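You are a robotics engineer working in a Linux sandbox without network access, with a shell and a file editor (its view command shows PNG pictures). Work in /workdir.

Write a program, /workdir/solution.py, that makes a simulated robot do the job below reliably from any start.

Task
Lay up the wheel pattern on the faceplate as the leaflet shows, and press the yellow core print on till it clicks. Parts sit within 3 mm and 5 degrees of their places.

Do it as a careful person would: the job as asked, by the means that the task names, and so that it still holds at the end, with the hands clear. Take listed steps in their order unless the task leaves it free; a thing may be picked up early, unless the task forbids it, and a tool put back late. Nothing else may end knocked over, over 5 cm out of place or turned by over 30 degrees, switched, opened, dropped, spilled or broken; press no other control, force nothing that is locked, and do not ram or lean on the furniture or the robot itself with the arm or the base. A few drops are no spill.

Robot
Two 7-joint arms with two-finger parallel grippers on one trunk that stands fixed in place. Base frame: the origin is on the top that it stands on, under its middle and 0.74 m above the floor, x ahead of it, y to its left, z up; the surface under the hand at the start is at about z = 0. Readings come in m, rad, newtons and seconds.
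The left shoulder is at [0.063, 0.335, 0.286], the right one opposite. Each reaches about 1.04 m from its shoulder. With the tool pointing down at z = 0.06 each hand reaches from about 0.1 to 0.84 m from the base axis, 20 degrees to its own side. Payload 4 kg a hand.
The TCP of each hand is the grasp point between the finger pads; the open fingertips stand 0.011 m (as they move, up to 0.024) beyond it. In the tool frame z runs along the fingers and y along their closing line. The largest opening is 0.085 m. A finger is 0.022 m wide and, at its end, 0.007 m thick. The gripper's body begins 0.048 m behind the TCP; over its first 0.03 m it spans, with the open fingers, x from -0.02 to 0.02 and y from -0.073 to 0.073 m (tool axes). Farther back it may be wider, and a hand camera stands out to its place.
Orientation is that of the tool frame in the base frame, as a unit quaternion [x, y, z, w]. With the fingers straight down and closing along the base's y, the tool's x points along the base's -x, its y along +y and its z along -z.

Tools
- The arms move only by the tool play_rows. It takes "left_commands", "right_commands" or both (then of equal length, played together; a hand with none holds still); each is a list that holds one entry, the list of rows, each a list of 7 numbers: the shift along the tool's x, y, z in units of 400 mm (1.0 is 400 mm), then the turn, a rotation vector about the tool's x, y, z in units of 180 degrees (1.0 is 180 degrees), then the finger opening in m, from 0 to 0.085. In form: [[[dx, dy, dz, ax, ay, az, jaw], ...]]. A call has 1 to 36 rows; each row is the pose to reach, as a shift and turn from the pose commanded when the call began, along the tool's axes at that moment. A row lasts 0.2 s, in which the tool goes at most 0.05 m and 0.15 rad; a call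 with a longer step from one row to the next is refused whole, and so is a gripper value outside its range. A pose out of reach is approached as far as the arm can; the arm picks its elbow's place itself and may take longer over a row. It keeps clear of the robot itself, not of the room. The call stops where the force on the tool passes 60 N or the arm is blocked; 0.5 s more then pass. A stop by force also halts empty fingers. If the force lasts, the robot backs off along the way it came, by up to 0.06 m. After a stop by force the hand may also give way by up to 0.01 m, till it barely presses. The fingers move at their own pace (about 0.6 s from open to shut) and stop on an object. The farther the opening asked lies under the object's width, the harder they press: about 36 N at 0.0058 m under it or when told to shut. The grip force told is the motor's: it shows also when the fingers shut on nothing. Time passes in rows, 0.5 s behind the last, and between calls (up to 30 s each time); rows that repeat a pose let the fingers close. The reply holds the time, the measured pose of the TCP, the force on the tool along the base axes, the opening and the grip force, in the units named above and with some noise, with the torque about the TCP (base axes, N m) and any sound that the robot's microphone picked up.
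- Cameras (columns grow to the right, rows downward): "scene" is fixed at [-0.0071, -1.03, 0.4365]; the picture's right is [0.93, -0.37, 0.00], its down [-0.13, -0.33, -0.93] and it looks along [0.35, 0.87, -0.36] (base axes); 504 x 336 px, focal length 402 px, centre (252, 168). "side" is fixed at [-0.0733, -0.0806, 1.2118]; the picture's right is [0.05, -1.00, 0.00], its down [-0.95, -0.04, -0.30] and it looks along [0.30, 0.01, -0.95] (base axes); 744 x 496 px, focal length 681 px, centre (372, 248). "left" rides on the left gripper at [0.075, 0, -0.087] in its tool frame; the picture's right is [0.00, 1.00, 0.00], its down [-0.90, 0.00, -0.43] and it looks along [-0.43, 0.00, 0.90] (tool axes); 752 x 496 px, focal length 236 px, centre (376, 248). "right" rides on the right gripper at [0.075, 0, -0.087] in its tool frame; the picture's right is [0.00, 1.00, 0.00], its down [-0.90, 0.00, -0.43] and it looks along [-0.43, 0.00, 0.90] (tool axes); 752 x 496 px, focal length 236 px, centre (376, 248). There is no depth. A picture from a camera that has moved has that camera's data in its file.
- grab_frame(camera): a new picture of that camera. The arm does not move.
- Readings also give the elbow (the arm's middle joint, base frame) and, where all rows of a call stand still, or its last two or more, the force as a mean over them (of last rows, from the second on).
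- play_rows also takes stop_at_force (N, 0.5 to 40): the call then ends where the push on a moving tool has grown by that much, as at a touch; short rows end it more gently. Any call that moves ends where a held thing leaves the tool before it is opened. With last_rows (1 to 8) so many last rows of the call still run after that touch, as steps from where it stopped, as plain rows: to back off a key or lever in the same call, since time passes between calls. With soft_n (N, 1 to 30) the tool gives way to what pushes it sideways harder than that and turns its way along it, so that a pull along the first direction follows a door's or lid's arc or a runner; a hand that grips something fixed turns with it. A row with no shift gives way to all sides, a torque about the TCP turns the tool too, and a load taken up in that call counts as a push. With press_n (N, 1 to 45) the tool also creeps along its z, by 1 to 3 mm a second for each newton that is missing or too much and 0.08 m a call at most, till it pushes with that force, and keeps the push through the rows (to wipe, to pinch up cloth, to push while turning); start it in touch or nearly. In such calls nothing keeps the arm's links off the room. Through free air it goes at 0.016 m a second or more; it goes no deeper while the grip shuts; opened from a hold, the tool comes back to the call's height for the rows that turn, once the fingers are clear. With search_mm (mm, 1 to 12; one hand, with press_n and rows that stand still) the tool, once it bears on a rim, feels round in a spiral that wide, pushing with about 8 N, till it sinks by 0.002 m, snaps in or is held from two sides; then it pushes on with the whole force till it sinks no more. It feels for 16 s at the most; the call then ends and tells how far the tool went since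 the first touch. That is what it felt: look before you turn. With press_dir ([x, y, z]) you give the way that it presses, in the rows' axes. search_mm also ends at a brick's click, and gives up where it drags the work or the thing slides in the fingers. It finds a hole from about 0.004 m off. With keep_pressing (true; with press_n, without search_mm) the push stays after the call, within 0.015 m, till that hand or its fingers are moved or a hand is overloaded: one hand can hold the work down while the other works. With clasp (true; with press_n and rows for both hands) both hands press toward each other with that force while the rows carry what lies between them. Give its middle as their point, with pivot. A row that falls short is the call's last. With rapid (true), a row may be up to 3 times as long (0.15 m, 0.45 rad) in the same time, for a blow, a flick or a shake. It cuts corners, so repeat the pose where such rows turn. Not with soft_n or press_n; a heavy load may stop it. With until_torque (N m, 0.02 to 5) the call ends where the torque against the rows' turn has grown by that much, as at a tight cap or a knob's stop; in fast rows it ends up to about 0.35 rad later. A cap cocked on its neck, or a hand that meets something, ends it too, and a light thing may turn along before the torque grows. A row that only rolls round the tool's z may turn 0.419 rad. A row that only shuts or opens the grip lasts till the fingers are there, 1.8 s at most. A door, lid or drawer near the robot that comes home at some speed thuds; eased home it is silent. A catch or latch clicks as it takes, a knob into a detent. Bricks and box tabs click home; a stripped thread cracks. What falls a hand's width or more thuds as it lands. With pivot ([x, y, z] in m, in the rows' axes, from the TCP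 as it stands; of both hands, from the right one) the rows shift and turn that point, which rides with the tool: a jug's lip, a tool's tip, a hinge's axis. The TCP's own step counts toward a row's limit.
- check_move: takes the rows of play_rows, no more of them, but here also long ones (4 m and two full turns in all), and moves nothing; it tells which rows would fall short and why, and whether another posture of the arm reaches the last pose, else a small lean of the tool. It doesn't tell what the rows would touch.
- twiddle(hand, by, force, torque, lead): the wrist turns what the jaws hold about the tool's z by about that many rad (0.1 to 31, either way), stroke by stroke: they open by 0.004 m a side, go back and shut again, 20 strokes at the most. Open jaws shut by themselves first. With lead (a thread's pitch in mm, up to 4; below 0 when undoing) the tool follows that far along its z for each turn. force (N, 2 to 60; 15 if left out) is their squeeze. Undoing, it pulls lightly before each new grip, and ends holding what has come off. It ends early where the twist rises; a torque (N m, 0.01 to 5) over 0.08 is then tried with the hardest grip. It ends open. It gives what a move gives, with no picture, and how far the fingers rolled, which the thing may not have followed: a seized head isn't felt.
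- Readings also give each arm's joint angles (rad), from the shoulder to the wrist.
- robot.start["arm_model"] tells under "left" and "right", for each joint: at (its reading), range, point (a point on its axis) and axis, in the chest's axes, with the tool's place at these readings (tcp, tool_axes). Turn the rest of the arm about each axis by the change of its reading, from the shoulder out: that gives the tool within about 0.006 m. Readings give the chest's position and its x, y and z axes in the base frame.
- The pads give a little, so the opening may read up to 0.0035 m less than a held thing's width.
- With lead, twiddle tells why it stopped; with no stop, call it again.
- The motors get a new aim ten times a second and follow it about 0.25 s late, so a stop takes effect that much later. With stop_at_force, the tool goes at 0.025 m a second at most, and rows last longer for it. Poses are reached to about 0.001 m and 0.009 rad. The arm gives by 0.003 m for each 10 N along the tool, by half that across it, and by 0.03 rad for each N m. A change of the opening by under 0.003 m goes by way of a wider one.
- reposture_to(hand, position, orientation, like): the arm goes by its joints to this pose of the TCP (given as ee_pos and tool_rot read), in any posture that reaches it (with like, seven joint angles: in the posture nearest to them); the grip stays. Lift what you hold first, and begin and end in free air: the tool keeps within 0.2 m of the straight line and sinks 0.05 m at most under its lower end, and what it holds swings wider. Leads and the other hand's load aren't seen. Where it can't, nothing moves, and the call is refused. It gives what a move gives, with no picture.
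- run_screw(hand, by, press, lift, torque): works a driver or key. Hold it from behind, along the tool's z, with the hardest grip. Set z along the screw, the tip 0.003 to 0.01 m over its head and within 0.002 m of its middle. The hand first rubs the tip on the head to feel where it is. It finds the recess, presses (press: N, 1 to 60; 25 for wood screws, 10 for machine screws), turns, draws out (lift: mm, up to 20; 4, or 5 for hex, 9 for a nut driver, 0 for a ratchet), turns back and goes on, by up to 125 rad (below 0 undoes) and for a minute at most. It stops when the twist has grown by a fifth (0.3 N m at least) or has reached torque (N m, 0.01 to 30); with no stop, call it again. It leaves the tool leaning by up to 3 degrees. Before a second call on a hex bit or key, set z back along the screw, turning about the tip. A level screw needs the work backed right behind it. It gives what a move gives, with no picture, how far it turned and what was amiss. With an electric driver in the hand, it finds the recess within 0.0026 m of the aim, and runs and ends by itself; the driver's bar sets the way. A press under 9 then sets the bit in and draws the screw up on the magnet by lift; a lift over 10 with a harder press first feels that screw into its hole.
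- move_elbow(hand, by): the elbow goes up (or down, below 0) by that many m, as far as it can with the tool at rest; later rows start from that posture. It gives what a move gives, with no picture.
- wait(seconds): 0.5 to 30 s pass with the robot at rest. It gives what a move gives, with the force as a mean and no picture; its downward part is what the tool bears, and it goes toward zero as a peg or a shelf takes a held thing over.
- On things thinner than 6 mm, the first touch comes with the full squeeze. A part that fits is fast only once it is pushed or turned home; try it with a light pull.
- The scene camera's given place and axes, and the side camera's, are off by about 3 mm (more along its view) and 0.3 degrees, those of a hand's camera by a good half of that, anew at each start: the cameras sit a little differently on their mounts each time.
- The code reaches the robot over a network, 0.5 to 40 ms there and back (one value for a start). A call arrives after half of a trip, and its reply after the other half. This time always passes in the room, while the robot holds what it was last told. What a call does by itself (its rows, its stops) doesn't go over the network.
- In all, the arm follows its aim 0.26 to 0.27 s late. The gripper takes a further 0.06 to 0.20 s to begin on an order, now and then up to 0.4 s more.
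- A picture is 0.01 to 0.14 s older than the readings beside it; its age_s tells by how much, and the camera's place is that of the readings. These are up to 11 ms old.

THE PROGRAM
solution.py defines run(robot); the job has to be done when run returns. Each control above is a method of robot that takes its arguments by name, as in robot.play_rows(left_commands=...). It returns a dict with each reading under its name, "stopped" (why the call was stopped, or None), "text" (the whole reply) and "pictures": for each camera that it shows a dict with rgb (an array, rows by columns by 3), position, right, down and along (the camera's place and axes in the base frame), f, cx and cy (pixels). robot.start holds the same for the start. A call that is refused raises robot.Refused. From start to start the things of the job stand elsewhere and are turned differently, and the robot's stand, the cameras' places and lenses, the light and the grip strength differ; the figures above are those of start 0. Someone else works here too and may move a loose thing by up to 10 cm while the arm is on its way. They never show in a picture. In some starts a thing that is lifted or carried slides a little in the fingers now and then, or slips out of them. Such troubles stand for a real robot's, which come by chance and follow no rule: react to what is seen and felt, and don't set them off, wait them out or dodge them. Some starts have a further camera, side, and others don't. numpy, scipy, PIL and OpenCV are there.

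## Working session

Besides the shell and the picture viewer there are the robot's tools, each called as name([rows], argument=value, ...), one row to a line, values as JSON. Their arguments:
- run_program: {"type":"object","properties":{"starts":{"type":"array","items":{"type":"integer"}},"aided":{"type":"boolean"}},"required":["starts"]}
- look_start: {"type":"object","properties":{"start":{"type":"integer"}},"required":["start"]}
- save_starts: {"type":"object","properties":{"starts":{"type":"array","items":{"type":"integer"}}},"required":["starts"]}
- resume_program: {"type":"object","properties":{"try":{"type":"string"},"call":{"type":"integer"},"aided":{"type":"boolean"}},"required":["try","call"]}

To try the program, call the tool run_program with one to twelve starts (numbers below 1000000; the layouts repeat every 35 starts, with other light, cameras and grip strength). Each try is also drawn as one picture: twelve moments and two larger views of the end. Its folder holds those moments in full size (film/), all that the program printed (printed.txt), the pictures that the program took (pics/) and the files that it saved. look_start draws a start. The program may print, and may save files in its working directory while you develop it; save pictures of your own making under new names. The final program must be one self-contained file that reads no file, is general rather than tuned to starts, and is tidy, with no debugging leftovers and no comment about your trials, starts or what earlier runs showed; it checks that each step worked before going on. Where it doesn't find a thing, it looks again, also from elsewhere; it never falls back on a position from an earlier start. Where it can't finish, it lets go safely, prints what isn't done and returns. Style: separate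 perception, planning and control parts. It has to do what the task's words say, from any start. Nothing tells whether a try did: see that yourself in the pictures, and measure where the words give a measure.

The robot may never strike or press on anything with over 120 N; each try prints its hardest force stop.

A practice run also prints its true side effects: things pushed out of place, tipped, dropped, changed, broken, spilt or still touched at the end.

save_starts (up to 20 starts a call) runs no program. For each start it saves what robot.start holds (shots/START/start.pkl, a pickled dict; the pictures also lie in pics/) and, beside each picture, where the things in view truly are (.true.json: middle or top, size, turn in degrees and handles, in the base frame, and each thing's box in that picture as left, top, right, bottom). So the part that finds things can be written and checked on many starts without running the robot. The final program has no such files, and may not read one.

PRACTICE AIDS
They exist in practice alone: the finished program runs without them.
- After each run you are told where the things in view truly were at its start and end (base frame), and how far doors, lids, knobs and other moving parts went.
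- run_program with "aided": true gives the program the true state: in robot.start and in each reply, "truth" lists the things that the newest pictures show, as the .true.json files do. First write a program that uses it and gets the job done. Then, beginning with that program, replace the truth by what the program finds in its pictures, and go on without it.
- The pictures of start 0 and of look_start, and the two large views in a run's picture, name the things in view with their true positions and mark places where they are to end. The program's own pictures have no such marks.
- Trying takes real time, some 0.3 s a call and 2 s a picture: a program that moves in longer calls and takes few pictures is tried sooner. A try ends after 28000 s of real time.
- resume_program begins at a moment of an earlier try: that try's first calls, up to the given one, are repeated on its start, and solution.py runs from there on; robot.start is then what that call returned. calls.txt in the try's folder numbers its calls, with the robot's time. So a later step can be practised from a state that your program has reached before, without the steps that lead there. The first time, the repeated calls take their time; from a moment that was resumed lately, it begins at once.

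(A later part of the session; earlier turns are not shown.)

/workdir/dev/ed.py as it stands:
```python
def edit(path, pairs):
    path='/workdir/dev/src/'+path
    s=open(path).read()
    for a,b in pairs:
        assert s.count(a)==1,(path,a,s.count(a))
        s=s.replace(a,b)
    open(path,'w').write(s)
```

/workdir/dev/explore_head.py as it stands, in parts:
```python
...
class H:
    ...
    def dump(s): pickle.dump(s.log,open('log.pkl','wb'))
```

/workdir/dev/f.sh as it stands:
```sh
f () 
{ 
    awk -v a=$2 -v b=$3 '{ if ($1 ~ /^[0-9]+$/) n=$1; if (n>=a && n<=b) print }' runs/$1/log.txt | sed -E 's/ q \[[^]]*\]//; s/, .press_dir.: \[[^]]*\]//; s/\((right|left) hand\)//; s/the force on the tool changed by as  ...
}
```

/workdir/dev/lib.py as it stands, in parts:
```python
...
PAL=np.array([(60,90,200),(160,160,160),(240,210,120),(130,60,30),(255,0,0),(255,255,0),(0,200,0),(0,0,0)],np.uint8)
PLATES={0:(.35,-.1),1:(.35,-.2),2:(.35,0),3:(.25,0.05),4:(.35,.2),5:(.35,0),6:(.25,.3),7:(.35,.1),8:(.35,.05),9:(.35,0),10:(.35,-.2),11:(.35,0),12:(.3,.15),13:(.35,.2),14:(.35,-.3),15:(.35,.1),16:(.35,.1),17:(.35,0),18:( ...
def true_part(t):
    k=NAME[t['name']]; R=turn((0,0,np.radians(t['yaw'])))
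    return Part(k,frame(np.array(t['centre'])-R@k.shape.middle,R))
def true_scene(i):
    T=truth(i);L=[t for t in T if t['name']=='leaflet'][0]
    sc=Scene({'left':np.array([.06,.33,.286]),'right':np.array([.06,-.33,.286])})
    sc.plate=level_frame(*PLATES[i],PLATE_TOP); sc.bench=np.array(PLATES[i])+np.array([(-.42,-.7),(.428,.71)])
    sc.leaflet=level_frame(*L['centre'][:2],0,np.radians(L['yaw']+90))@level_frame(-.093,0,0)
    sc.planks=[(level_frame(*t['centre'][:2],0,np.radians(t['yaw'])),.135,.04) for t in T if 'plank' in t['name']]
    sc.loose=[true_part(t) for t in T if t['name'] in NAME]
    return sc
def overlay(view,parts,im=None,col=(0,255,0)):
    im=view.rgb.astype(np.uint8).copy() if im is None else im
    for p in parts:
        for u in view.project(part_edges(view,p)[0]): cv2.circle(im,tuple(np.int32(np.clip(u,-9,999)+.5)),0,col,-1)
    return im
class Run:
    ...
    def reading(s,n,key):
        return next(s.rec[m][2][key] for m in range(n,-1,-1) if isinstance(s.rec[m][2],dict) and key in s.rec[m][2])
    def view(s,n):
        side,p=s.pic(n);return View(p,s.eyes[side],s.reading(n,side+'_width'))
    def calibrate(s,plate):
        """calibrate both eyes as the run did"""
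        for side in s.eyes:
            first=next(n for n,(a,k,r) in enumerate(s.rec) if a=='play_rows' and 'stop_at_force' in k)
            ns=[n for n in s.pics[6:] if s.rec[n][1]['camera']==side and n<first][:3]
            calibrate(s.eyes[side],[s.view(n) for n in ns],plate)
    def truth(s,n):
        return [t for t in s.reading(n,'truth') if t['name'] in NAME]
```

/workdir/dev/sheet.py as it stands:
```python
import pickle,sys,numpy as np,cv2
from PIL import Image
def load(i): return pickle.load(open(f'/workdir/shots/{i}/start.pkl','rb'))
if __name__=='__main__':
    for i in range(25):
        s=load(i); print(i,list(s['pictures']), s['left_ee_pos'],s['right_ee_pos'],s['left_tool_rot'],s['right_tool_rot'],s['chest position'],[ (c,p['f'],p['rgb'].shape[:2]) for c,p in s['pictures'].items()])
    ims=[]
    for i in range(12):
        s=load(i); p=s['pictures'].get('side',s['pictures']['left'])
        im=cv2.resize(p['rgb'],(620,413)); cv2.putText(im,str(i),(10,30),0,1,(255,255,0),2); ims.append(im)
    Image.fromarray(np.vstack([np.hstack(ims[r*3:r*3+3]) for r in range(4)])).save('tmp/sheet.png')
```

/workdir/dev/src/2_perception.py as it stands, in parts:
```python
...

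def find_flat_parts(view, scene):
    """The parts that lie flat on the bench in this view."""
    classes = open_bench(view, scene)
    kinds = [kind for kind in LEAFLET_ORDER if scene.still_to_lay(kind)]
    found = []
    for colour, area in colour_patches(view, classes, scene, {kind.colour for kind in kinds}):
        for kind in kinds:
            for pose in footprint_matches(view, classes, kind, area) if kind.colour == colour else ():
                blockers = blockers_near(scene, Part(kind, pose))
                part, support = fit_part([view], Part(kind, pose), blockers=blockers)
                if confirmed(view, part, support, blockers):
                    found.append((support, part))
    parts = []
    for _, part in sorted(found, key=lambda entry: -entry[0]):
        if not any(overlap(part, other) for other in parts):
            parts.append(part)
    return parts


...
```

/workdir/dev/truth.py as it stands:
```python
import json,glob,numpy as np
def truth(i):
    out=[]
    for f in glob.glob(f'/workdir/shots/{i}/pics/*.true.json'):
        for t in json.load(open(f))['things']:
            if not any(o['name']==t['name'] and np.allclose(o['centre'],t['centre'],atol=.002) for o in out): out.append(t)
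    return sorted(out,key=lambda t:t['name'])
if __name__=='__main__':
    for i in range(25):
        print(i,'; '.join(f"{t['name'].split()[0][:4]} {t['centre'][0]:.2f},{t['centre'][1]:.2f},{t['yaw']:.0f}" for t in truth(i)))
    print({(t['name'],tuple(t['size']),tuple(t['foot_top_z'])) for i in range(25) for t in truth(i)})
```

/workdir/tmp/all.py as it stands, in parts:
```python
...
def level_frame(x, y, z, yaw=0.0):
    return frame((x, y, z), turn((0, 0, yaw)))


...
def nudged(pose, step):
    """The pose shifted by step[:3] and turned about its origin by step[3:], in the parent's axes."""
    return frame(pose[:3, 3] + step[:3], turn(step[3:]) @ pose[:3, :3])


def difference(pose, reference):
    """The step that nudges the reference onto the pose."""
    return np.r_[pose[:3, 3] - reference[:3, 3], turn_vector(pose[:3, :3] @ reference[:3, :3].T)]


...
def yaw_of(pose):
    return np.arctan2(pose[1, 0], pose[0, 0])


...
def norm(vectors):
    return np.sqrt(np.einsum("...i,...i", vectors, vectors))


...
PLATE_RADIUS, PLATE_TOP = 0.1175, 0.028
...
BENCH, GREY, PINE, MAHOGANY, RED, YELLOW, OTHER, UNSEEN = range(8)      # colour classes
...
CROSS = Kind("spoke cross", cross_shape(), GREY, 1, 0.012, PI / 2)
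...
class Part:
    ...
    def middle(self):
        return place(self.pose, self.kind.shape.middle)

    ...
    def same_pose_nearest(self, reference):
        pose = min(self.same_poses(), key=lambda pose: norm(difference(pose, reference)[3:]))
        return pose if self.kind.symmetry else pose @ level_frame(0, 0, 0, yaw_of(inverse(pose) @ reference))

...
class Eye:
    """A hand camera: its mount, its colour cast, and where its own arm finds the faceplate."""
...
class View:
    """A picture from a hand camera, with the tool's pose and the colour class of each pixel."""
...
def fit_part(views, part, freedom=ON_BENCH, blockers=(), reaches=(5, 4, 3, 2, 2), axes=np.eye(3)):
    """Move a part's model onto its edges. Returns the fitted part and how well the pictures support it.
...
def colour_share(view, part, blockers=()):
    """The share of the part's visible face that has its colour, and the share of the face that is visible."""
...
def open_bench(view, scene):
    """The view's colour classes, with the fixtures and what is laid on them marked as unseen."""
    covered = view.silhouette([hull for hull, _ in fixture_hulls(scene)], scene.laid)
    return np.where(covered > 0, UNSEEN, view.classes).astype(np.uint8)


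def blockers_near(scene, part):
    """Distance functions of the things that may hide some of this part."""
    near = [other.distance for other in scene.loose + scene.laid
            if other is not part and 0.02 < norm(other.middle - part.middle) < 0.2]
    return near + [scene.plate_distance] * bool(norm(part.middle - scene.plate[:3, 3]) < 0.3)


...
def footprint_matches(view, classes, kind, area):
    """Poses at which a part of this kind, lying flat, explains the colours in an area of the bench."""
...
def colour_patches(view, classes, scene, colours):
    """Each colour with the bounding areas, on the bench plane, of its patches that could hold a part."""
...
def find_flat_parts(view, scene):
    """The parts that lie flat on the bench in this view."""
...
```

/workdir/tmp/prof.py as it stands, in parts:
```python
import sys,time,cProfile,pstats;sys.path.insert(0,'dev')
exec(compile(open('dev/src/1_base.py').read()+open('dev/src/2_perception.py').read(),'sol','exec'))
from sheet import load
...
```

```bash
cd /workdir; . dev/f.sh; f 019_start86 166 246 250 | grep -v " pic \| check "; echo; f 019_start88 312 345 230
```

```text
  168 play l 3  t 307.2 [0.2634, 0.0958, 0.114] w 0.062 F [0.0, 0.4, 0.9]  
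  170 play l 30  t 313.9 [0.3715, 0.5784, 0.0718] w 0.062 F [0.7, 0.1, -0.2]  
update_loose_parts [0.1s] spok 0.371,0.578,51; maho 0.151,-0.179,-92; core 0.349,-0.401,-0; maho 0.434,-0.130,6; maho 0.330,-0.169,2; tall 0.450,-0.275,0
pick_up [0.3s] False
  173 play l 7  t 316.1 [0.3437, 0.5557, 0.1907] w 0.062 F [0.1, 0.3, -0.3]  
unexplained_spots [0.0s] [([0.376, 0.586]), ([0.61 , 0.284]), ([0.394, 0.178])]
  176 play l 7  t 318.4 [0.2525, 0.5864, 0.1608] w 0.062 F [-0.1, 0.2, -0.2]  
  179 play l 11  t 321.3 [0.3513, 0.4649, 0.161] w 0.062 F [0.3, 0.1, 0.1]  
  182 play l 23  t 326.6 [0.2693, 0.5256, 0.1609] w 0.062 F [1.1, 0.7, 0.2]  
find_stray_part [7.5s] (([0.376, 0.586]), 3, ('spok 0.371,0.578,141', 'support', 0.93))
update_loose_parts [0.1s] maho 0.151,-0.179,-92; core 0.349,-0.401,-0; tall 0.450,-0.275,0; spok 0.371,0.578,51
search [8.5s] ('spoke cross', 'spok 0.371,0.578,51')
choose [0.7s] ('spoke cross', [('left', 0.2, ([0.371, 0.578, 0.024]), ([-33.,   0.,  -0.])), ('left', 0.3, ([0.35 , 0.1  , 0.064]), ([-6.,  0.,  0.]))], 0.0)
  186 play l 3  t 336.2 [0.2695, 0.5255, 0.1609] w 0.062 F [0.2, -0.5, 0.4]  
  188 play l 14  t 339.6 [0.3715, 0.5777, 0.0733] w 0.062 F [0.4, 0.1, 0.1]  
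update_loose_parts [0.1s] maho 0.151,-0.179,-92; core 0.349,-0.401,-0; tall 0.450,-0.275,0; spok 0.371,0.578,51
pick_up [0.3s] False
  191 play l 7  t 341.9 [0.3428, 0.5554, 0.1906] w 0.062 F [-0.2, -0.4, -0.3]  
unexplained_spots [0.0s] [([0.376, 0.586]), ([0.262, 0.808]), ([0.614, 0.284]), ([0.392, 0.176])]
  194 play l 7  t 344.1 [0.2526, 0.5862, 0.1615] w 0.062 F [0.1, 0.8, -0.2]  
  197 play l 11  t 347.0 [0.3515, 0.4651, 0.16] w 0.062 F [0.3, 0.5, 0.5]  
  200 play l 23  t 352.4 [0.2678, 0.5243, 0.1608] w 0.062 F [0.7, -0.9, -0.2]  
find_stray_part [7.4s] (([0.376, 0.586]), 3, ('spok 0.371,0.578,-129', 'support', 0.96))
update_loose_parts [0.1s] maho 0.151,-0.179,-92; core 0.349,-0.401,-0; tall 0.450,-0.275,0; spok 0.371,0.578,50
search [8.3s] ('spoke cross', 'spok 0.371,0.578,50')
choose [0.7s] ('spoke cross', [('left', 0.2, ([0.371, 0.578, 0.024]), ([-33.,   0.,   0.])), ('left', 0.3, ([0.35 , 0.1  , 0.064]), ([-6.,  0.,  0.]))], 0.0)
  204 play l 3  t 361.8 [0.2679, 0.5243, 0.1608] w 0.062 F [0.2, -0.3, 0.7]  
  206 play l 14  t 365.2 [0.3713, 0.5784, 0.0731] w 0.062 F [0.5, 0.1, -0.4]  
update_loose_parts [0.1s] maho 0.151,-0.179,-92; core 0.349,-0.401,-0; tall 0.450,-0.275,0; spok 0.368,0.580,51
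  208 play l 2  t 366.4 [0.3676, 0.5804, 0.069] w 0.062 F [0.1, 0.3, 0.4]  
  209 play l 11 {'stop_at_force': 6} t 369.2 [0.3677, 0.5805, 0.0239] w 0.062 F [0.0, -0.2, 1.0]  
  210 play l 3  t 370.5 [0.3682, 0.5808, 0.0244] w 0.0468 F [0.0, -0.2, 1.2]  
  211 play l 5  t 372.1 [0.3681, 0.5802, 0.0732] w 0.0468 F [-0.4, 0.9, 0.0]  
pick_up [0.3s] True
  213 play l 27  t 378.1 [0.3504, 0.1004, 0.1382] w 0.0468 F [0.6, -0.2, -0.8]  
find_held_part [0.0s] [-0.6  0.3  4.5 -0.7 -0.1 -0.3]
  216 play l 4  t 379.7 [0.3502, 0.0998, 0.123] w 0.0468 F [0.2, 0.1, -0.5]  
  217 play l 12 {'stop_at_force': 3} t 382.6 [0.3503, 0.1, 0.1097] w 0.0468 F [0.5, -0.2, -0.5]  
  218 play l 26 {'press_n': 5, 'soft_n': 1.5} t 388.4 [0.3507, 0.0998, 0.0681] w 0.0468 F [-0.6, 0.3, 2.5]  
thread [0.0s] (True, 'height', -0.0, 'off', ([ 0.2, -0.2, -0. ,  0. ,  0.5, -0.2]))
  219 play l 4  t 389.7 [0.3507, 0.0998, 0.0681] w 0.0468 F [-0.3, -1.3, 1.3]  
  220 play l 3  t 391.1 [0.3502, 0.1003, 0.0676] w 0.0618 F [0.6, -0.4, -0.3]  
  221 play l 6  t 392.8 [0.3507, 0.0998, 0.133] w 0.0618 F [-0.2, 0.1, -1.0]  
confirm_seat [0.1s] (True, 'spoke cross', 'support', 0.71, ([ 0.4,  0.1,  0.5,  0.4, -0.6, -0.5]))
seat [0.6s] True
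choose [2.0s] ('mahogany segment', [('left', 0.7, ([ 0.15 , -0.189,  0.027]), ([78.,  0., -0.])), ('left', 0.3, ([0.289, 0.039, 0.079]), ([7., 0., 0.]))], 0.0)
  225 play l 3  t 396.4 [0.3505, 0.0998, 0.1327] w 0.0522 F [-0.3, 1.5, -0.3]  
  227 play l 16  t 400.2 [0.1505, -0.1895, 0.0765] w 0.0522 F [-0.2, 0.3, -0.2]  
update_loose_parts [0.2s] core 0.349,-0.401,-0; tall 0.450,-0.275,0; maho 0.206,-0.158,-48
pick_up [0.4s] False
  230 play l 19  t 405.0 [0.1722, -0.1495, 0.1902] w 0.0522 F [0.2, -0.2, 0.1]  
unexplained_spots [0.0s] [([ 0.342, -0.176]), ([ 0.448, -0.156]), ([ 0.548, -0.288])]
  233 play l 23  t 410.5 [0.3646, -0.0555, 0.1608] w 0.0522 F [0.8, -0.2, -0.5]  
  236 play l 15  t 414.2 [0.2272, -0.1303, 0.1607] w 0.0522 F [0.1, -0.4, -0.8]  
  239 play l 25  t 419.9 [0.2996, -0.0604, 0.1611] w 0.0522 F [-0.8, 0.3, 0.2]  
find_stray_part [5.1s] (([ 0.342, -0.176]), 3, ('maho 0.435,-0.129,6', 'support', 1.0))
update_loose_parts [1.0s] tall 0.450,-0.275,0; maho 0.206,-0.158,-48; maho 0.435,-0.129,6; maho 0.331,-0.167,2; maho 0.547,-0.291,170; core 0.350,-0.399,-0
search [7.0s] ('mahogany segment', 'maho 0.206,-0.158,-48; maho 0.435,-0.129,6; maho 0.331,-0.167,2; maho 0.547,-0.291,170')
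choose [3.2s] ('mahogany segment', [('left', 0.3, ([ 0.341, -0.167,  0.027]), ([-28.,   0.,  -0.])), ('left', 0.3, ([0.41 , 0.161, 0.079]), ([-19.,   0.,   0.]))], 0.0)
  243 play l 3  t 430.6 [0.2996, -0.0604, 0.161] w 0.0522 F [-0.1, 0.4, -0.5]  
  245 play l 14  t 434.0 [0.3407, -0.1657, 0.0763] w 0.0522 F [0.6, 0.1, 0.0]  
update_loose_parts [0.5s] maho 0.206,-0.158,-48; maho 0.547,-0.291,170; core 0.350,-0.399,-0; maho 0.331,-0.168,2; maho 0.435,-0.129,6; tall 0.450,-0.274,-0

  313 play r 3  t 537.8 [0.35, 0.199, 0.1329] w 0.0474 F [0.7, 0.2, 0.1]  
  315 play r 16  t 541.6 [0.4127, -0.1649, 0.0817] w 0.0474 F [-0.1, 0.9, -0.1]  
  316 pic right
update_loose_parts [0.1s] core 0.414,-0.164,-0
  317 play r 2  t 542.8 [0.4125, -0.1635, 0.0758] w 0.0474 F [-0.6, 0.2, -0.2]  
  318 play r 11 {'stop_at_force': 6} t 545.5 [0.4147, -0.1633, 0.0292] w 0.0474 F [0.2, -0.4, -0.6]  
  319 play r 3  t 547.1 [0.4147, -0.1633, 0.0291] w 0.031 F [0.4, 0.0, -0.7]  
  320 play r 5  t 548.6 [0.4137, -0.1634, 0.0807] w 0.031 F [-0.1, 0.3, -1.1]  
pick_up [0.3s] True
  322 play r 22  t 553.7 [0.3523, 0.2014, 0.1442] w 0.031 F [-0.4, -0.6, -0.1]  
  323 pic right
find_held_part [2.7s] [-0.8  0.1  0.1  0.2  9.5 -0.2]
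seat [2.9s] False
  325 play r 19  t 561.3 [0.3489, -0.08, 0.0788] w 0.031 F [-0.2, -0.6, -0.7]  
  326 play r 16 {'stop_at_force': 4} t 564.9 [0.3509, -0.0804, 0.0285] w 0.031 F [-0.3, 0.2, -0.5] stopped in row 15 : FORCE
  327 play r 3  t 566.5 [0.3509, -0.0804, 0.0285] w 0.0488 F [-0.1, 0.3, 0.0]  
  328 play r 6  t 568.2 [0.3508, -0.0802, 0.0787] w 0.0488 F [0.1, 0.8, 0.0]  
set_down [0.4s] done
  330 play r 32  t 576.8 [0.2818, -0.7013, 0.3511] w 0.0488 F [0.2, 0.6, 0.0]  
choose [1.6s] ('core print', [('left', 0.3, ([ 0.35, -0.08,  0.03]), ([10.,  0.,  0.])), ('left', 0.2, ([0.35 , 0.2  , 0.106]), ([-21.,   0.,   0.]))], 0.0)
  333 play l 3  t 578.1 [0.2156, 0.7054, 0.35] w 0.0477 F [0.3, 1.2, -0.1]  
  335 play l 36  t 585.9 [0.3498, -0.0796, 0.0789] w 0.0477 F [0.7, -0.5, -0.3]  
  336 pic left
update_loose_parts [0.1s] core 0.350,-0.082,-0
  337 play l 2  t 587.1 [0.3502, -0.0813, 0.0758] w 0.0477 F [-0.5, -0.1, 0.8]  
  338 play l 11 {'stop_at_force': 6} t 589.9 [0.3492, -0.0819, 0.031] w 0.0477 F [-0.5, 0.0, -0.6]  
  339 play l 3  t 591.4 [0.3492, -0.0818, 0.0309] w 0.0302 F [0.1, -0.5, -0.2]  
  340 play l 5  t 593.0 [0.3496, -0.0832, 0.0807] w 0.0302 F [0.0, -0.4, -0.8]  
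pick_up [0.3s] True
  342 play l 17  t 597.0 [0.3491, 0.1984, 0.1455] w 0.0302 F [0.1, -0.1, -1.2]  
  343 pic left
find_held_part [0.0s] [ 0.2  0.2  0.3  0.1  0.3 -0. ]
  345 play l 4  t 598.7 [0.3508, 0.199, 0.1255] w 0.0302 F [-0.4, -0.6, 0.4]  
```

```bash
cd /workdir; cat dev/lib.py; cat dev/cases.py | head -60; cat dev/traces.py
```

```text
import glob,sys
sys.path.insert(0,'/workdir/dev')
SRC='\n\n'.join(open(f).read() for f in sorted(glob.glob('/workdir/dev/src/*.py')))
open('/workdir/tmp/all.py','w').write(SRC)
exec(compile(SRC,'/workdir/tmp/all.py','exec'))
from truth import truth
from sheet import load
import util,time,pickle,json
np.set_printoptions(suppress=True,precision=4,linewidth=170)
NAME={'notched pine segment':PINE_SEGMENT,'mahogany segment':MAHOGANY_SEGMENT,'spoke cross':CROSS,'low hub':LOW_HUB,'tall hub':TALL_HUB,'core print':CORE_PRINT}
PAL=np.array([(60,90,200),(160,160,160),(240,210,120),(130,60,30),(255,0,0),(255,255,0),(0,200,0),(0,0,0)],np.uint8)
PLATES={0:(.35,-.1),1:(.35,-.2),2:(.35,0),3:(.25,0.05),4:(.35,.2),5:(.35,0),6:(.25,.3),7:(.35,.1),8:(.35,.05),9:(.35,0),10:(.35,-.2),11:(.35,0),12:(.3,.15),13:(.35,.2),14:(.35,-.3),15:(.35,.1),16:(.35,.1),17:(.35,0),18:(.35,.2),19:(.35,0),20:(.35,.1),21:(.35,.05),22:(.35,.05),23:(.35,0),24:(.35,-.2)}
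def true_part(t):
    k=NAME[t['name']]; R=turn((0,0,np.radians(t['yaw'])))
    return Part(k,frame(np.array(t['centre'])-R@k.shape.middle,R))
def true_scene(i):
    T=truth(i);L=[t for t in T if t['name']=='leaflet'][0]
    sc=Scene({'left':np.array([.06,.33,.286]),'right':np.array([.06,-.33,.286])})
    sc.plate=level_frame(*PLATES[i],PLATE_TOP); sc.bench=np.array(PLATES[i])+np.array([(-.42,-.7),(.428,.71)])
    sc.leaflet=level_frame(*L['centre'][:2],0,np.radians(L['yaw']+90))@level_frame(-.093,0,0)
    sc.planks=[(level_frame(*t['centre'][:2],0,np.radians(t['yaw'])),.135,.04) for t in T if 'plank' in t['name']]
    sc.loose=[true_part(t) for t in T if t['name'] in NAME]
    return sc
def overlay(view,parts,im=None,col=(0,255,0)):
    im=view.rgb.astype(np.uint8).copy() if im is None else im
    for p in parts:
        for u in view.project(part_edges(view,p)[0]): cv2.circle(im,tuple(np.int32(np.clip(u,-9,999)+.5)),0,col,-1)
    return im
class Run:
    def __init__(s,name):
        d=glob.glob(f'/workdir/runs/{name:03d}_*')[0] if isinstance(name,int) else name
        s.rec=pickle.load(open(d+'/rec.pkl','rb'));s.eyes={'left':Eye(),'right':Eye()}
        s.pics=[n for n,(a,k,r) in enumerate(s.rec) if a=='grab_frame']
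        for side in s.eyes:
            first=[n for n in s.pics if s.rec[n][1]['camera']==side]
            if first: s.view(first[0])
    def pic(s,n):
        side=s.rec[n][1]['camera'];p=dict(s.rec[n][2]['pictures'][side]);p['rgb']=cv2.imdecode(p['rgb'],1);return side,p
    def reading(s,n,key):
        return next(s.rec[m][2][key] for m in range(n,-1,-1) if isinstance(s.rec[m][2],dict) and key in s.rec[m][2])
    def view(s,n):
        side,p=s.pic(n);return View(p,s.eyes[side],s.reading(n,side+'_width'))
    def calibrate(s,plate):
        """calibrate both eyes as the run did"""
        for side in s.eyes:
            first=next(n for n,(a,k,r) in enumerate(s.rec) if a=='play_rows' and 'stop_at_force' in k)
            ns=[n for n in s.pics[6:] if s.rec[n][1]['camera']==side and n<first][:3]
            calibrate(s.eyes[side],[s.view(n) for n in ns],plate)
    def truth(s,n):
        return [t for t in s.reading(n,'truth') if t['name'] in NAME]
from lib import *
CASES={ # run, views, kind, true middle
 'a':('014_start35',(154,157,160),PINE_SEGMENT,(.362,-.119,.053)),
 'b':('014_start36',(244,247,250),PINE_SEGMENT,(.296,-.209,.066)),
 'c':('014_start37',(428,431,434),TALL_HUB,(.316,-.031,.053)),
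 'd':('014_start38',(178,181,184),PINE_SEGMENT,(.245,.005,.056)),
 'e':('014_start39',(184,187,190),PINE_SEGMENT,(.361,.267,.062)),
 'e2':('014_start39',(208,211,214),PINE_SEGMENT,(.361,.267,.062)),
 'f':('014_start39',(265,268,271),CROSS,(.417,.349,.034)),
 'g':('014_start35',(205,208,211),PINE_SEGMENT,(.316,.074,.012)),
 'h':('014_start36',(167,170,173),PINE_SEGMENT,(.378,.013,.012)),
 'i':('014_start36',(119,122,125),PINE_SEGMENT,(.342,-.038,.038)),
 'j':('014_start38',(120,123,126),PINE_SEGMENT,(.373,.251,.012)),
}
def case(key):
    d,ns,kind,mid=CASES[key] if isinstance(key,str) else key
    i=int(d.split('start')[1])%35
    R=Run('/workdir/runs/'+d); R.calibrate(level_frame(*PLATES[i],PLATE_TOP))
    V=[R.view(n) for n in ns]
    sc=true_scene(i); sc.plate=V[0].eye.plate
    T=R.truth(ns[-1]); seen=[true_part(t) for t in T if norm(np.array(t['centre'])-mid)>.01 and t.get('tilt',0)<3]
    sc.laid=[p for p in seen if norm(p.middle[:2]-sc.plate[:2,3])<.09 and p.middle[2]>.03]
    near=[p for p in seen if p not in sc.laid]
    keep=[p for p in sc.loose if LEAFLET_ORDER.index(p.kind)>LEAFLET_ORDER.index(kind) and not any(norm(p.middle-q.middle)<.03 for q in near)]
    sc.loose=near+keep
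    return sc,V,kind,np.array(mid)
_G = globals()
_trace(_G, "find_fixtures", lambda r, v, s: (r, s.bench.ravel(), None if s.plate is None else s.plate[:3, 3], None if s.leaflet is None else s.leaflet[:2, 3], [(p[:2, 3], round(a, 2), round(b, 2)) for p, a, b in s.planks]))
_trace(_G, "calibrate", lambda r, e, v, p: (round(r, 2), e.plate[:3, 3], np.degrees(yaw_of(e.plate)).round(2), _mm(difference(e.mount, CAMERA_MOUNT))))
_trace(_G, "update_loose_parts", lambda r, v, s: _parts(s.loose))
_trace(Job, "choose", lambda r, j, k: (k.name, r and [(s.side, round(s.cost, 1), s.tool[:3, 3].round(3), np.degrees(to_polar(s.tool, j.scene.shoulders[s.side])[2:5]).round()) for s in r], r and round(r[0].grip.cost, 1)))
_trace(Job, "pick_up", lambda r, *a: r)
_trace(Job, "seat", lambda r, *a: r)
_trace(Job, "thread", lambda r, j, h, g, p: (r, "height", round((h.tool[2, 3] - g[2, 3]) * 1000, 1), "off", _mm(difference(h.tool, g))))
_trace(Job, "set_down", lambda r, *a: "done")
_trace(Job, "search", lambda r, j, k: (k.name, _parts(j.scene.loose_of(k))))
_trace(_G, "unexplained_spots", lambda r, *a: [s[:2].round(3) for s in r])
_trace(_G, "find_stray_part", lambda r, v, s, c, spot, *a: (spot[:2].round(3), len(v), r and (_parts([r]), "support", round(fit_part(v, r, ANYHOW, blockers_near(s, r), (2,))[1], 2))))
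_trace(_G, "confirm_seat", lambda r, v, k, s: (r, k.name) + (lambda f: ("support", round(f[1], 2), _mm(difference(f[0].pose, s))))(fit_part([v], Part(k, s), ON_SEAT)))
_trace(_G, "find_held_part", lambda r, v, l: "NOT MADE OUT" if r is None else _mm(difference(r.pose, l.pose)))
_trace(_G, "rescues", lambda r, s, p, *a: (_parts([p]), len(r)))
_trace(Job, "tamp", lambda r, j, h, s: ("clicked", h.clicked))
```

```bash
cd /workdir/dev; cat > ../tmp/c1.py <<'EOF'
import sys; sys.path.insert(0,'/workdir/dev')
from lib import *
R=Run('/workdir/runs/019_start86'); R.calibrate(level_frame(*PLATES[16],PLATE_TOP))
sc=true_scene(16); sc.plate=R.eyes['left'].plate
ims=[]
for n in (171,189,207):
    v=R.view(n)
    t=[true_part(t) for t in R.truth(n) if 'cross' in t['name']][0]
    sc.loose=[t]
    part,sup=fit_part([v],t)
    print(n,'true fit',sup,colour_share(v,part),difference(part.pose,t.pose))
    classes=open_bench(v,sc)
    for colour,area in colour_patches(v,classes,sc,[GREY]):
        ps=footprint_matches(v,classes,CROSS,area)
        print(' area',area.ravel(),[(p[:2,3],np.degrees(yaw_of(p))) for p in ps])
        for p in ps:
            q,s=fit_part([v],Part(CROSS,p)); print('   ',s,colour_share(v,q),difference(q.same_pose_nearest(t.pose),t.pose))
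    ims.append(np.hstack([overlay(v,[t]),PAL[v.classes]]))
cv2.imwrite('/workdir/tmp/c1.png',np.vstack(ims[::2])[...,::-1])
EOF
python ../tmp/c1.py
```

```text
171 true fit 0.9484978540772532 (np.float64(1.0), np.float64(0.825)) [ 0.0003 -0.0001 -0.     -0.      0.     -0.0042]
 area [0.2701 0.768  0.4521 0.842 ] []
 area [0.2861 0.496  0.4761 0.682 ] [(array([0.3671, 0.58  ]), np.float64(48.0))]
    0.48717948717948717 (np.float64(0.9846153846153847), np.float64(0.8125)) [-0.0019 -0.      0.     -0.     -0.     -0.0366]
189 true fit 0.9491525423728814 (np.float64(1.0), np.float64(0.825)) [ 0.0003 -0.     -0.     -0.      0.     -0.0034]
 area [0.2688 0.7688 0.4548 0.8428] []
 area [0.2888 0.4928 0.4748 0.6828] [(array([0.3668, 0.5798]), np.float64(48.0))]
    0.4829059829059829 (np.float64(0.9848484848484849), np.float64(0.825)) [-0.002   0.      0.     -0.      0.     -0.0369]
207 true fit 0.9361702127659575 (np.float64(1.0), np.float64(0.825)) [ 0.0003 -0.     -0.     -0.      0.     -0.0041]
 area [0.2648 0.766  0.4628 0.844 ] []
 area [0.2888 0.494  0.4788 0.684 ] [(array([0.3668, 0.581 ]), np.float64(48.0))]
    0.5683760683760684 (np.float64(0.9846153846153847), np.float64(0.8125)) [-0.0026  0.0023  0.     -0.      0.     -0.0034]
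```

View /workdir/tmp/c1.png

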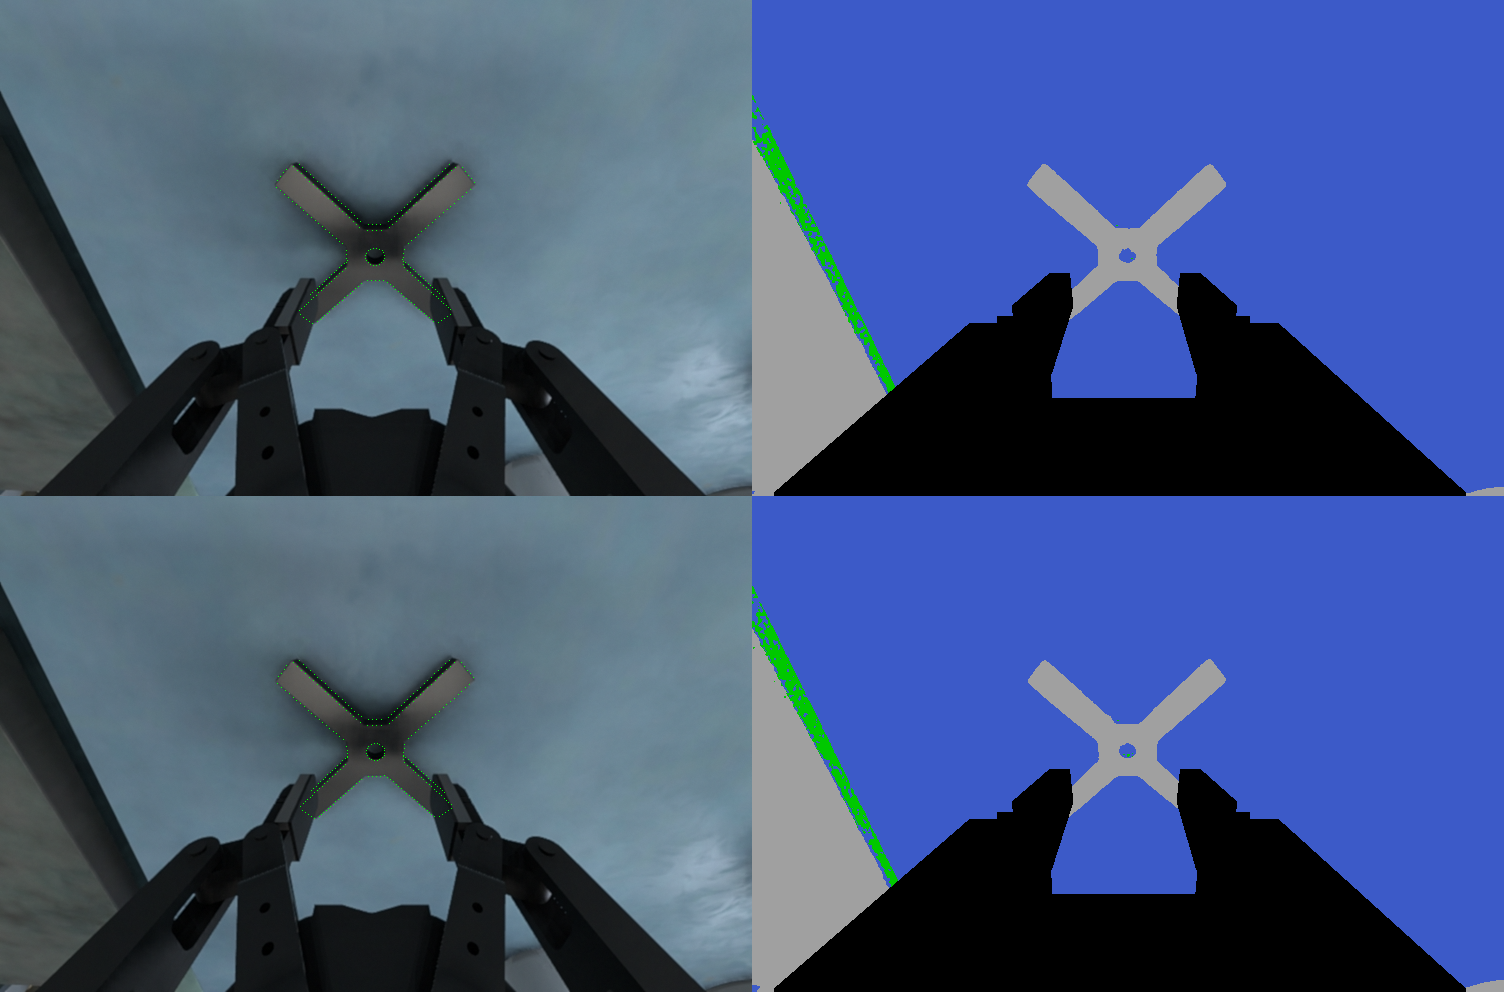

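```bash
cd /workdir/dev; cat > collect_close.py <<'EOF'
"""collect close (pre-grip) views and held views from the recorded runs"""
from lib import *
out=[];held=[]
for d in sorted(glob.glob('/workdir/runs/01[789]_*')):
    i=int(d.split('start')[1])%35
    R=Run(d); R.calibrate(level_frame(*PLATES[i],PLATE_TOP))
    L=open(d+'/log.txt').read().splitlines()
    heldpics={int(a.split()[0]) for a,b in zip(L,L[1:]) if ' pic ' in a and b.startswith('find_held')}
    for n in R.pics:
        side=R.rec[n][1]['camera']; p=np.array(R.reading(n,side+'_ee_pos'))
        T=R.truth(n)
        if not T or R.eyes[side].plate is None: continue
        t=min(T,key=lambda t:norm(np.array(t['centre'])-p))
        item=dict(run=d,n=n,i=i,eye=R.eyes[side],pic=R.rec[n][2]['pictures'][side],width=R.reading(n,side+'_width'),T=T,t=t)
        if n in heldpics: held.append(item)
        elif p[2]<.095 and t['centre'][2]<.02 and norm((np.array(t['centre'])-p)[:2])<.06: out.append(item)
for it in out+held: it['eye']=vars(it['eye']) if not isinstance(it['eye'],dict) else it['eye']
pickle.dump(out,open('/workdir/tmp/close.pkl','wb'));pickle.dump(held,open('/workdir/tmp/held.pkl','wb'))
print(len(out),len(held))
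EOF
time python collect_close.py
cat > t_close.py <<'EOF'
from lib import *
def view_of(it):
    e=Eye(); vars(e).update(it['eye']); p=dict(it['pic']); p['rgb']=cv2.imdecode(p['rgb'],1); return View(p,e,it['width'])
if __name__=='__main__':
  items=pickle.load(open('/workdir/tmp/close.pkl','rb'))
  res={};t0=time.process_time();extra=0
  for it in items:
    v=view_of(it); sc=true_scene(it['i']); sc.plate=v.eye.plate
    parts=[true_part(t) for t in it['T']]; tp=true_part(it['t'])
    sc.laid=[p for p in parts if p.middle[2]>.03]; sc.loose=[p for p in parts if p.middle[2]<.03]
    fs=find_flat_parts(v,sc)
    for f in fs:
        if min(norm(f.middle-p.middle)+(f.kind is not p.kind) for p in parts)>.012: extra+=1; print('false',it['run'][-11:],it['n'],f.kind.name,f.middle)
    f=[f for f in fs if f.kind is tp.kind and norm(f.middle-tp.middle)<.015]
    if not f: print('missed',it['run'][-11:],it['n'],tp.kind.name); continue
    e=difference(f[0].same_pose_nearest(tp.pose),tp.pose); s=fit_part([v],f[0],blockers=blockers_near(sc,f[0]),reaches=())[1]
    res.setdefault(tp.kind.name,[]).append((norm(e[:2])*1000,np.degrees(abs(e[5])),s))
    if norm(e[:2])>.0028 or abs(e[5])>.03 or s<.7: print('off',it['run'][-11:],it['n'],tp.kind.name,e[[0,1,5]],round(s,2))
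  for k,r in res.items(): r=np.array(r); print(k,len(r),'mean',r.mean(0),'max',r.max(0),'min support',r[:,2].min())
  print('cpu',time.process_time()-t0,'false',extra)
EOF
time python t_close.py
```

```text
479 437
off 017_start49 257 mahogany segment [-0.0003 -0.0005 -0.0139] 0.61
false 017_start51 74 pine segment [0.2999 0.355  0.012 ]
false 017_start55 217 mahogany segment [ 0.2146 -0.0454  0.012 ]
missed 017_start57 189 spoke cross
off 018_start74 196 pine segment [-0.0027  0.0028 -0.0339] 0.65
false 018_start75 73 pine segment [0.4791 0.1303 0.012 ]
false 019_start81 48 mahogany segment [ 0.3813 -0.4758  0.012 ]
false 019_start86 42 mahogany segment [ 0.5517 -0.2743  0.012 ]
missed 019_start86 171 spoke cross
missed 019_start86 189 spoke cross
off 019_start86 207 spoke cross [-0.0026  0.0023 -0.0034] 0.57
false 019_start88 45 mahogany segment [ 0.3887 -0.0132  0.012 ]
missed 019_start88 96 pine segment
tall hub 54 mean [0.5518 0.     0.9677] max [1.1654 0.     1.    ] min support 0.923728813559322
low hub 40 mean [0.7263 0.     0.9909] max [1.4843 0.     1.    ] min support 0.9397590361445783
pine segment 151 mean [0.8074 0.2708 0.9873] max [3.9193 1.9439 1.    ] min support 0.6453900709219859
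spoke cross 38 mean [0.9821 0.1842 0.9574] max [3.457  0.6344 1.    ] min support 0.5683760683760684
mahogany segment 154 mean [0.7416 0.264  0.9835] max [1.7197 0.7956 1.    ] min support 0.6067415730337079
core print 38 mean [0.7221 0.     0.9628] max [1.4733 0.     1.    ] min support 0.863013698630137
cpu 186.66574544699998 false 6
real	2m20.882s
user	2m11.394s
sys	0m7.783s

real	3m7.831s
user	3m0.675s
sys	0m7.895s
```

```bash
cd /workdir/dev; python - <<'EOF'
from ed import edit
edit('2_perception.py',[('''def find_flat_parts(view, scene):
''','''def fit_flat_part(view, guess, blockers):
    """Fit a part that lies on the bench. While its edges agree badly, start over from poses round about."""
    fits = []
    for x, y, yaw in sorted(itertools.product((0, -1, 1), repeat=3), key=norm):
        start = nudged(guess.pose, np.array([0.004 * x, 0.004 * y, 0, 0, 0, 0.05 * yaw]))
        fits.append(fit_part([view], Part(guess.kind, start), blockers=blockers))
        if fits[-1][1] > 0.85 or fits[0][0].doubt > 0.0015:
            break
    return max(fits, key=lambda fit: fit[1])


def find_flat_parts(view, scene):
'''),('''                part, support = fit_part([view], Part(kind, pose), blockers=blockers)
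''','''                part, support = fit_flat_part(view, Part(kind, pose), blockers)
''')])
EOF
time python t_close.py
```

```text
Still running in the background as job /tmp/bash_jobs.1000/0ba9860f44ec (pid 6671).
```

```bash
cat /tmp/bash_jobs.1000/0ba9860f44ec/stdout /tmp/bash_jobs.1000/0ba9860f44ec/stderr
```

```text
false 017_start55 217 mahogany segment [ 0.2142 -0.053   0.012 ]
false 019_start81 48 mahogany segment [ 0.3813 -0.4758  0.012 ]
false 019_start86 42 mahogany segment [ 0.555  -0.2678  0.012 ]
off 019_start88 96 pine segment [ 0.0019 -0.0084 -0.105 ] 0.57
tall hub 54 mean [0.5518 0.     0.9677] max [1.1654 0.     1.    ] min support 0.923728813559322
low hub 40 mean [0.7263 0.     0.9909] max [1.4843 0.     1.    ] min support 0.9397590361445783
pine segment 152 mean [0.8404 0.2964 0.9868] max [8.6043 6.0184 1.    ] min support 0.5725806451612904
spoke cross 41 mean [0.8679 0.1932 0.9659] max [1.7126 0.6344 1.    ] min support 0.923728813559322
mahogany segment 154 mean [0.7385 0.2597 0.986 ] max [1.7197 0.727  1.    ] min support 0.8939393939393939
core print 38 mean [0.7221 0.     0.9628] max [1.4733 0.     1.    ] min support 0.863013698630137
cpu 615.418886756 false 3

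real	10m27.495s
user	10m7.288s
sys	0m10.489s
```

```bash
cd /workdir/dev; cat > ../tmp/c2.py <<'EOF'
import sys; sys.path.insert(0,'/workdir/dev')
from t_close import *
items=pickle.load(open('/workdir/tmp/close.pkl','rb'))
ims=[]
for r,n in (('019_start88',96),('017_start55',217),('019_start81',48),('019_start86',42)):
    it=next(it for it in items if r in it['run'] and it['n']==n)
    v=view_of(it); sc=true_scene(it['i']); sc.plate=v.eye.plate
    parts=[true_part(t) for t in it['T']]; tp=true_part(it['t'])
    sc.laid=[p for p in parts if p.middle[2]>.03]; sc.loose=[p for p in parts if p.middle[2]<.03]
    fs=find_flat_parts(v,sc)
    print(r,n,it['t'],[(f.kind.name,f.middle) for f in fs])
    ims.append(np.hstack([overlay(v,fs),PAL[open_bench(v,sc)]]))
cv2.imwrite('/workdir/tmp/c2.png',np.vstack(ims)[...,::-1])
EOF
python ../tmp/c2.py; . f.sh; cd ..; f 019_start88 90 112 220
```

```text
019_start88 96 {'name': 'notched pine segment', 'centre': [0.209, 0.544, 0.012], 'size': [0.056, 0.146, 0.024], 'yaw': 15.0, 'tilt': 0, 'foot_top_z': [0.0, 0.024]} [('pine segment', array([0.2107, 0.5366, 0.012 ]))]
017_start55 217 {'name': 'mahogany segment', 'centre': [0.259, -0.168, 0.012], 'size': [0.056, 0.146, 0.024], 'yaw': 93.0, 'tilt': 0, 'foot_top_z': [0.0, 0.024]} [('mahogany segment', array([ 0.26  , -0.1683,  0.012 ])), ('mahogany segment', array([ 0.2142, -0.053 ,  0.012 ]))]
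019_start81 48 {'name': 'low hub', 'centre': [0.514, -0.457, 0.006], 'size': [0.044, 0.042, 0.012], 'yaw': 69.0, 'tilt': 0, 'foot_top_z': [0.0, 0.012]} [('low hub', array([ 0.5146, -0.4564,  0.006 ])), ('mahogany segment', array([ 0.3813, -0.4758,  0.012 ]))]
019_start86 42 {'name': 'tall hub', 'centre': [0.45, -0.275, 0.012], 'size': [0.044, 0.042, 0.024], 'yaw': 32.0, 'tilt': 0, 'foot_top_z': [0.0, 0.024]} [('low hub', array([ 0.5094, -0.1718,  0.006 ])), ('mahogany segment', array([ 0.4338, -0.1296,  0.012 ])), ('mahogany segment', array([ 0.3302, -0.1686,  0.012 ])), ('tall hub', array([ 0.4495, -0.2752,  0.012 ])), ('mahogany segment', array([ 0.555 , -0.2678,  0.012 ]))]
  90 pic left
confirm_seat [0.1s] (True, 'pine segment', 'support', 0.94, ([-0.6, -0.7, -0.5, -0.8,  0.6,  0. ]))
seat [0.6s] True
choose [1.5s] ('pine segment', [('left', 0.3, ([0.218, 0.546, 0.027]), ([51.,  0., -0.])), ('left', 0.4, ([0.436, 0.2  , 0.055]), ([109.,   0.,   0.]))], 0.0)
  93 play l 3  t 182.7 [0.3502, 0.112, 0.1137] w 0.0519 F [-0.6, 0.2, -1.3]  
  95 play l 29  t 189.2 [0.218, 0.5477, 0.078] w 0.0519 F [-0.6, -0.7, -0.3]  
  96 pic left
update_loose_parts [0.1s] spok 0.398,0.673,44; pine 0.183,0.254,178; core 0.413,-0.164,-0; tall 0.513,-0.184,0; maho 0.506,-0.056,0; maho 0.310,-0.065,-5; maho 0.389,-0.013,-12; maho 0.188,0.074,92; pine 0.484,0.427,-1; 
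  97 play l 2  t 190.5 [0.2187, 0.5464, 0.0725] w 0.0516 F [0.7, -0.3, 0.6]  
  98 play l 11 {'stop_at_force': 6} t 193.3 [0.2187, 0.5456, 0.0264] w 0.0519 F [-0.5, -0.2, 0.2]  
  99 play l 3  t 194.9 [0.2187, 0.5457, 0.0266] w 0.0368 F [0.2, 0.2, 0.4]  
  100 play l 5  t 196.4 [0.2196, 0.5457, 0.0758] w 0.0368 F [-0.3, 0.0, -0.7]  
pick_up [0.5s] True
  102 play l 27  t 202.5 [0.4356, 0.198, 0.1227] w 0.0368 F [0.4, 0.2, -0.9]  
  103 pic left
find_held_part [0.0s] [ 1.5  0.3  2.4  0.1 -0.3 -2.3]
  105 play l 4  t 204.1 [0.4352, 0.1974, 0.1061] w 0.0368 F [-0.3, 0.1, -1.5]  
  106 play l 12 {'stop_at_force': 3} t 207.1 [0.4354, 0.1985, 0.0928] w 0.0368 F [-0.4, 0.4, -1.1]  
  107 play l 22 {'press_n': 5, 'soft_n': 1.5} t 212.0 [0.4366, 0.1979, 0.0572] w 0.0368 F [-0.3, 0.3, 3.6]  
thread [0.0s] (True, 'height', -0.2, 'off', ([ 0.6,  0.3, -0.2, -0.2,  0.1, -0.1]))
  108 play l 4  t 213.4 [0.4355, 0.1987, 0.0572] w 0.0368 F [-0.2, -0.9, 3.9]  
  109 play l 4  t 214.7 [0.4354, 0.1986, 0.0572] w 0.0368 F [-0.7, -0.3, -0.2]  
  110 play l 2  t 215.7 [0.4367, 0.1981, 0.0571] w 0.0368 F [-0.7, 0.9, -0.4]  
  111 play l 3  t 217.2 [0.4367, 0.198, 0.057] w 0.0524 F [-0.1, -0.7, -0.2]  
  112 play l 5  t 218.8 [0.4372, 0.1972, 0.1157] w 0.0524 F [-0.3, -0.9, -0.3]  
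```

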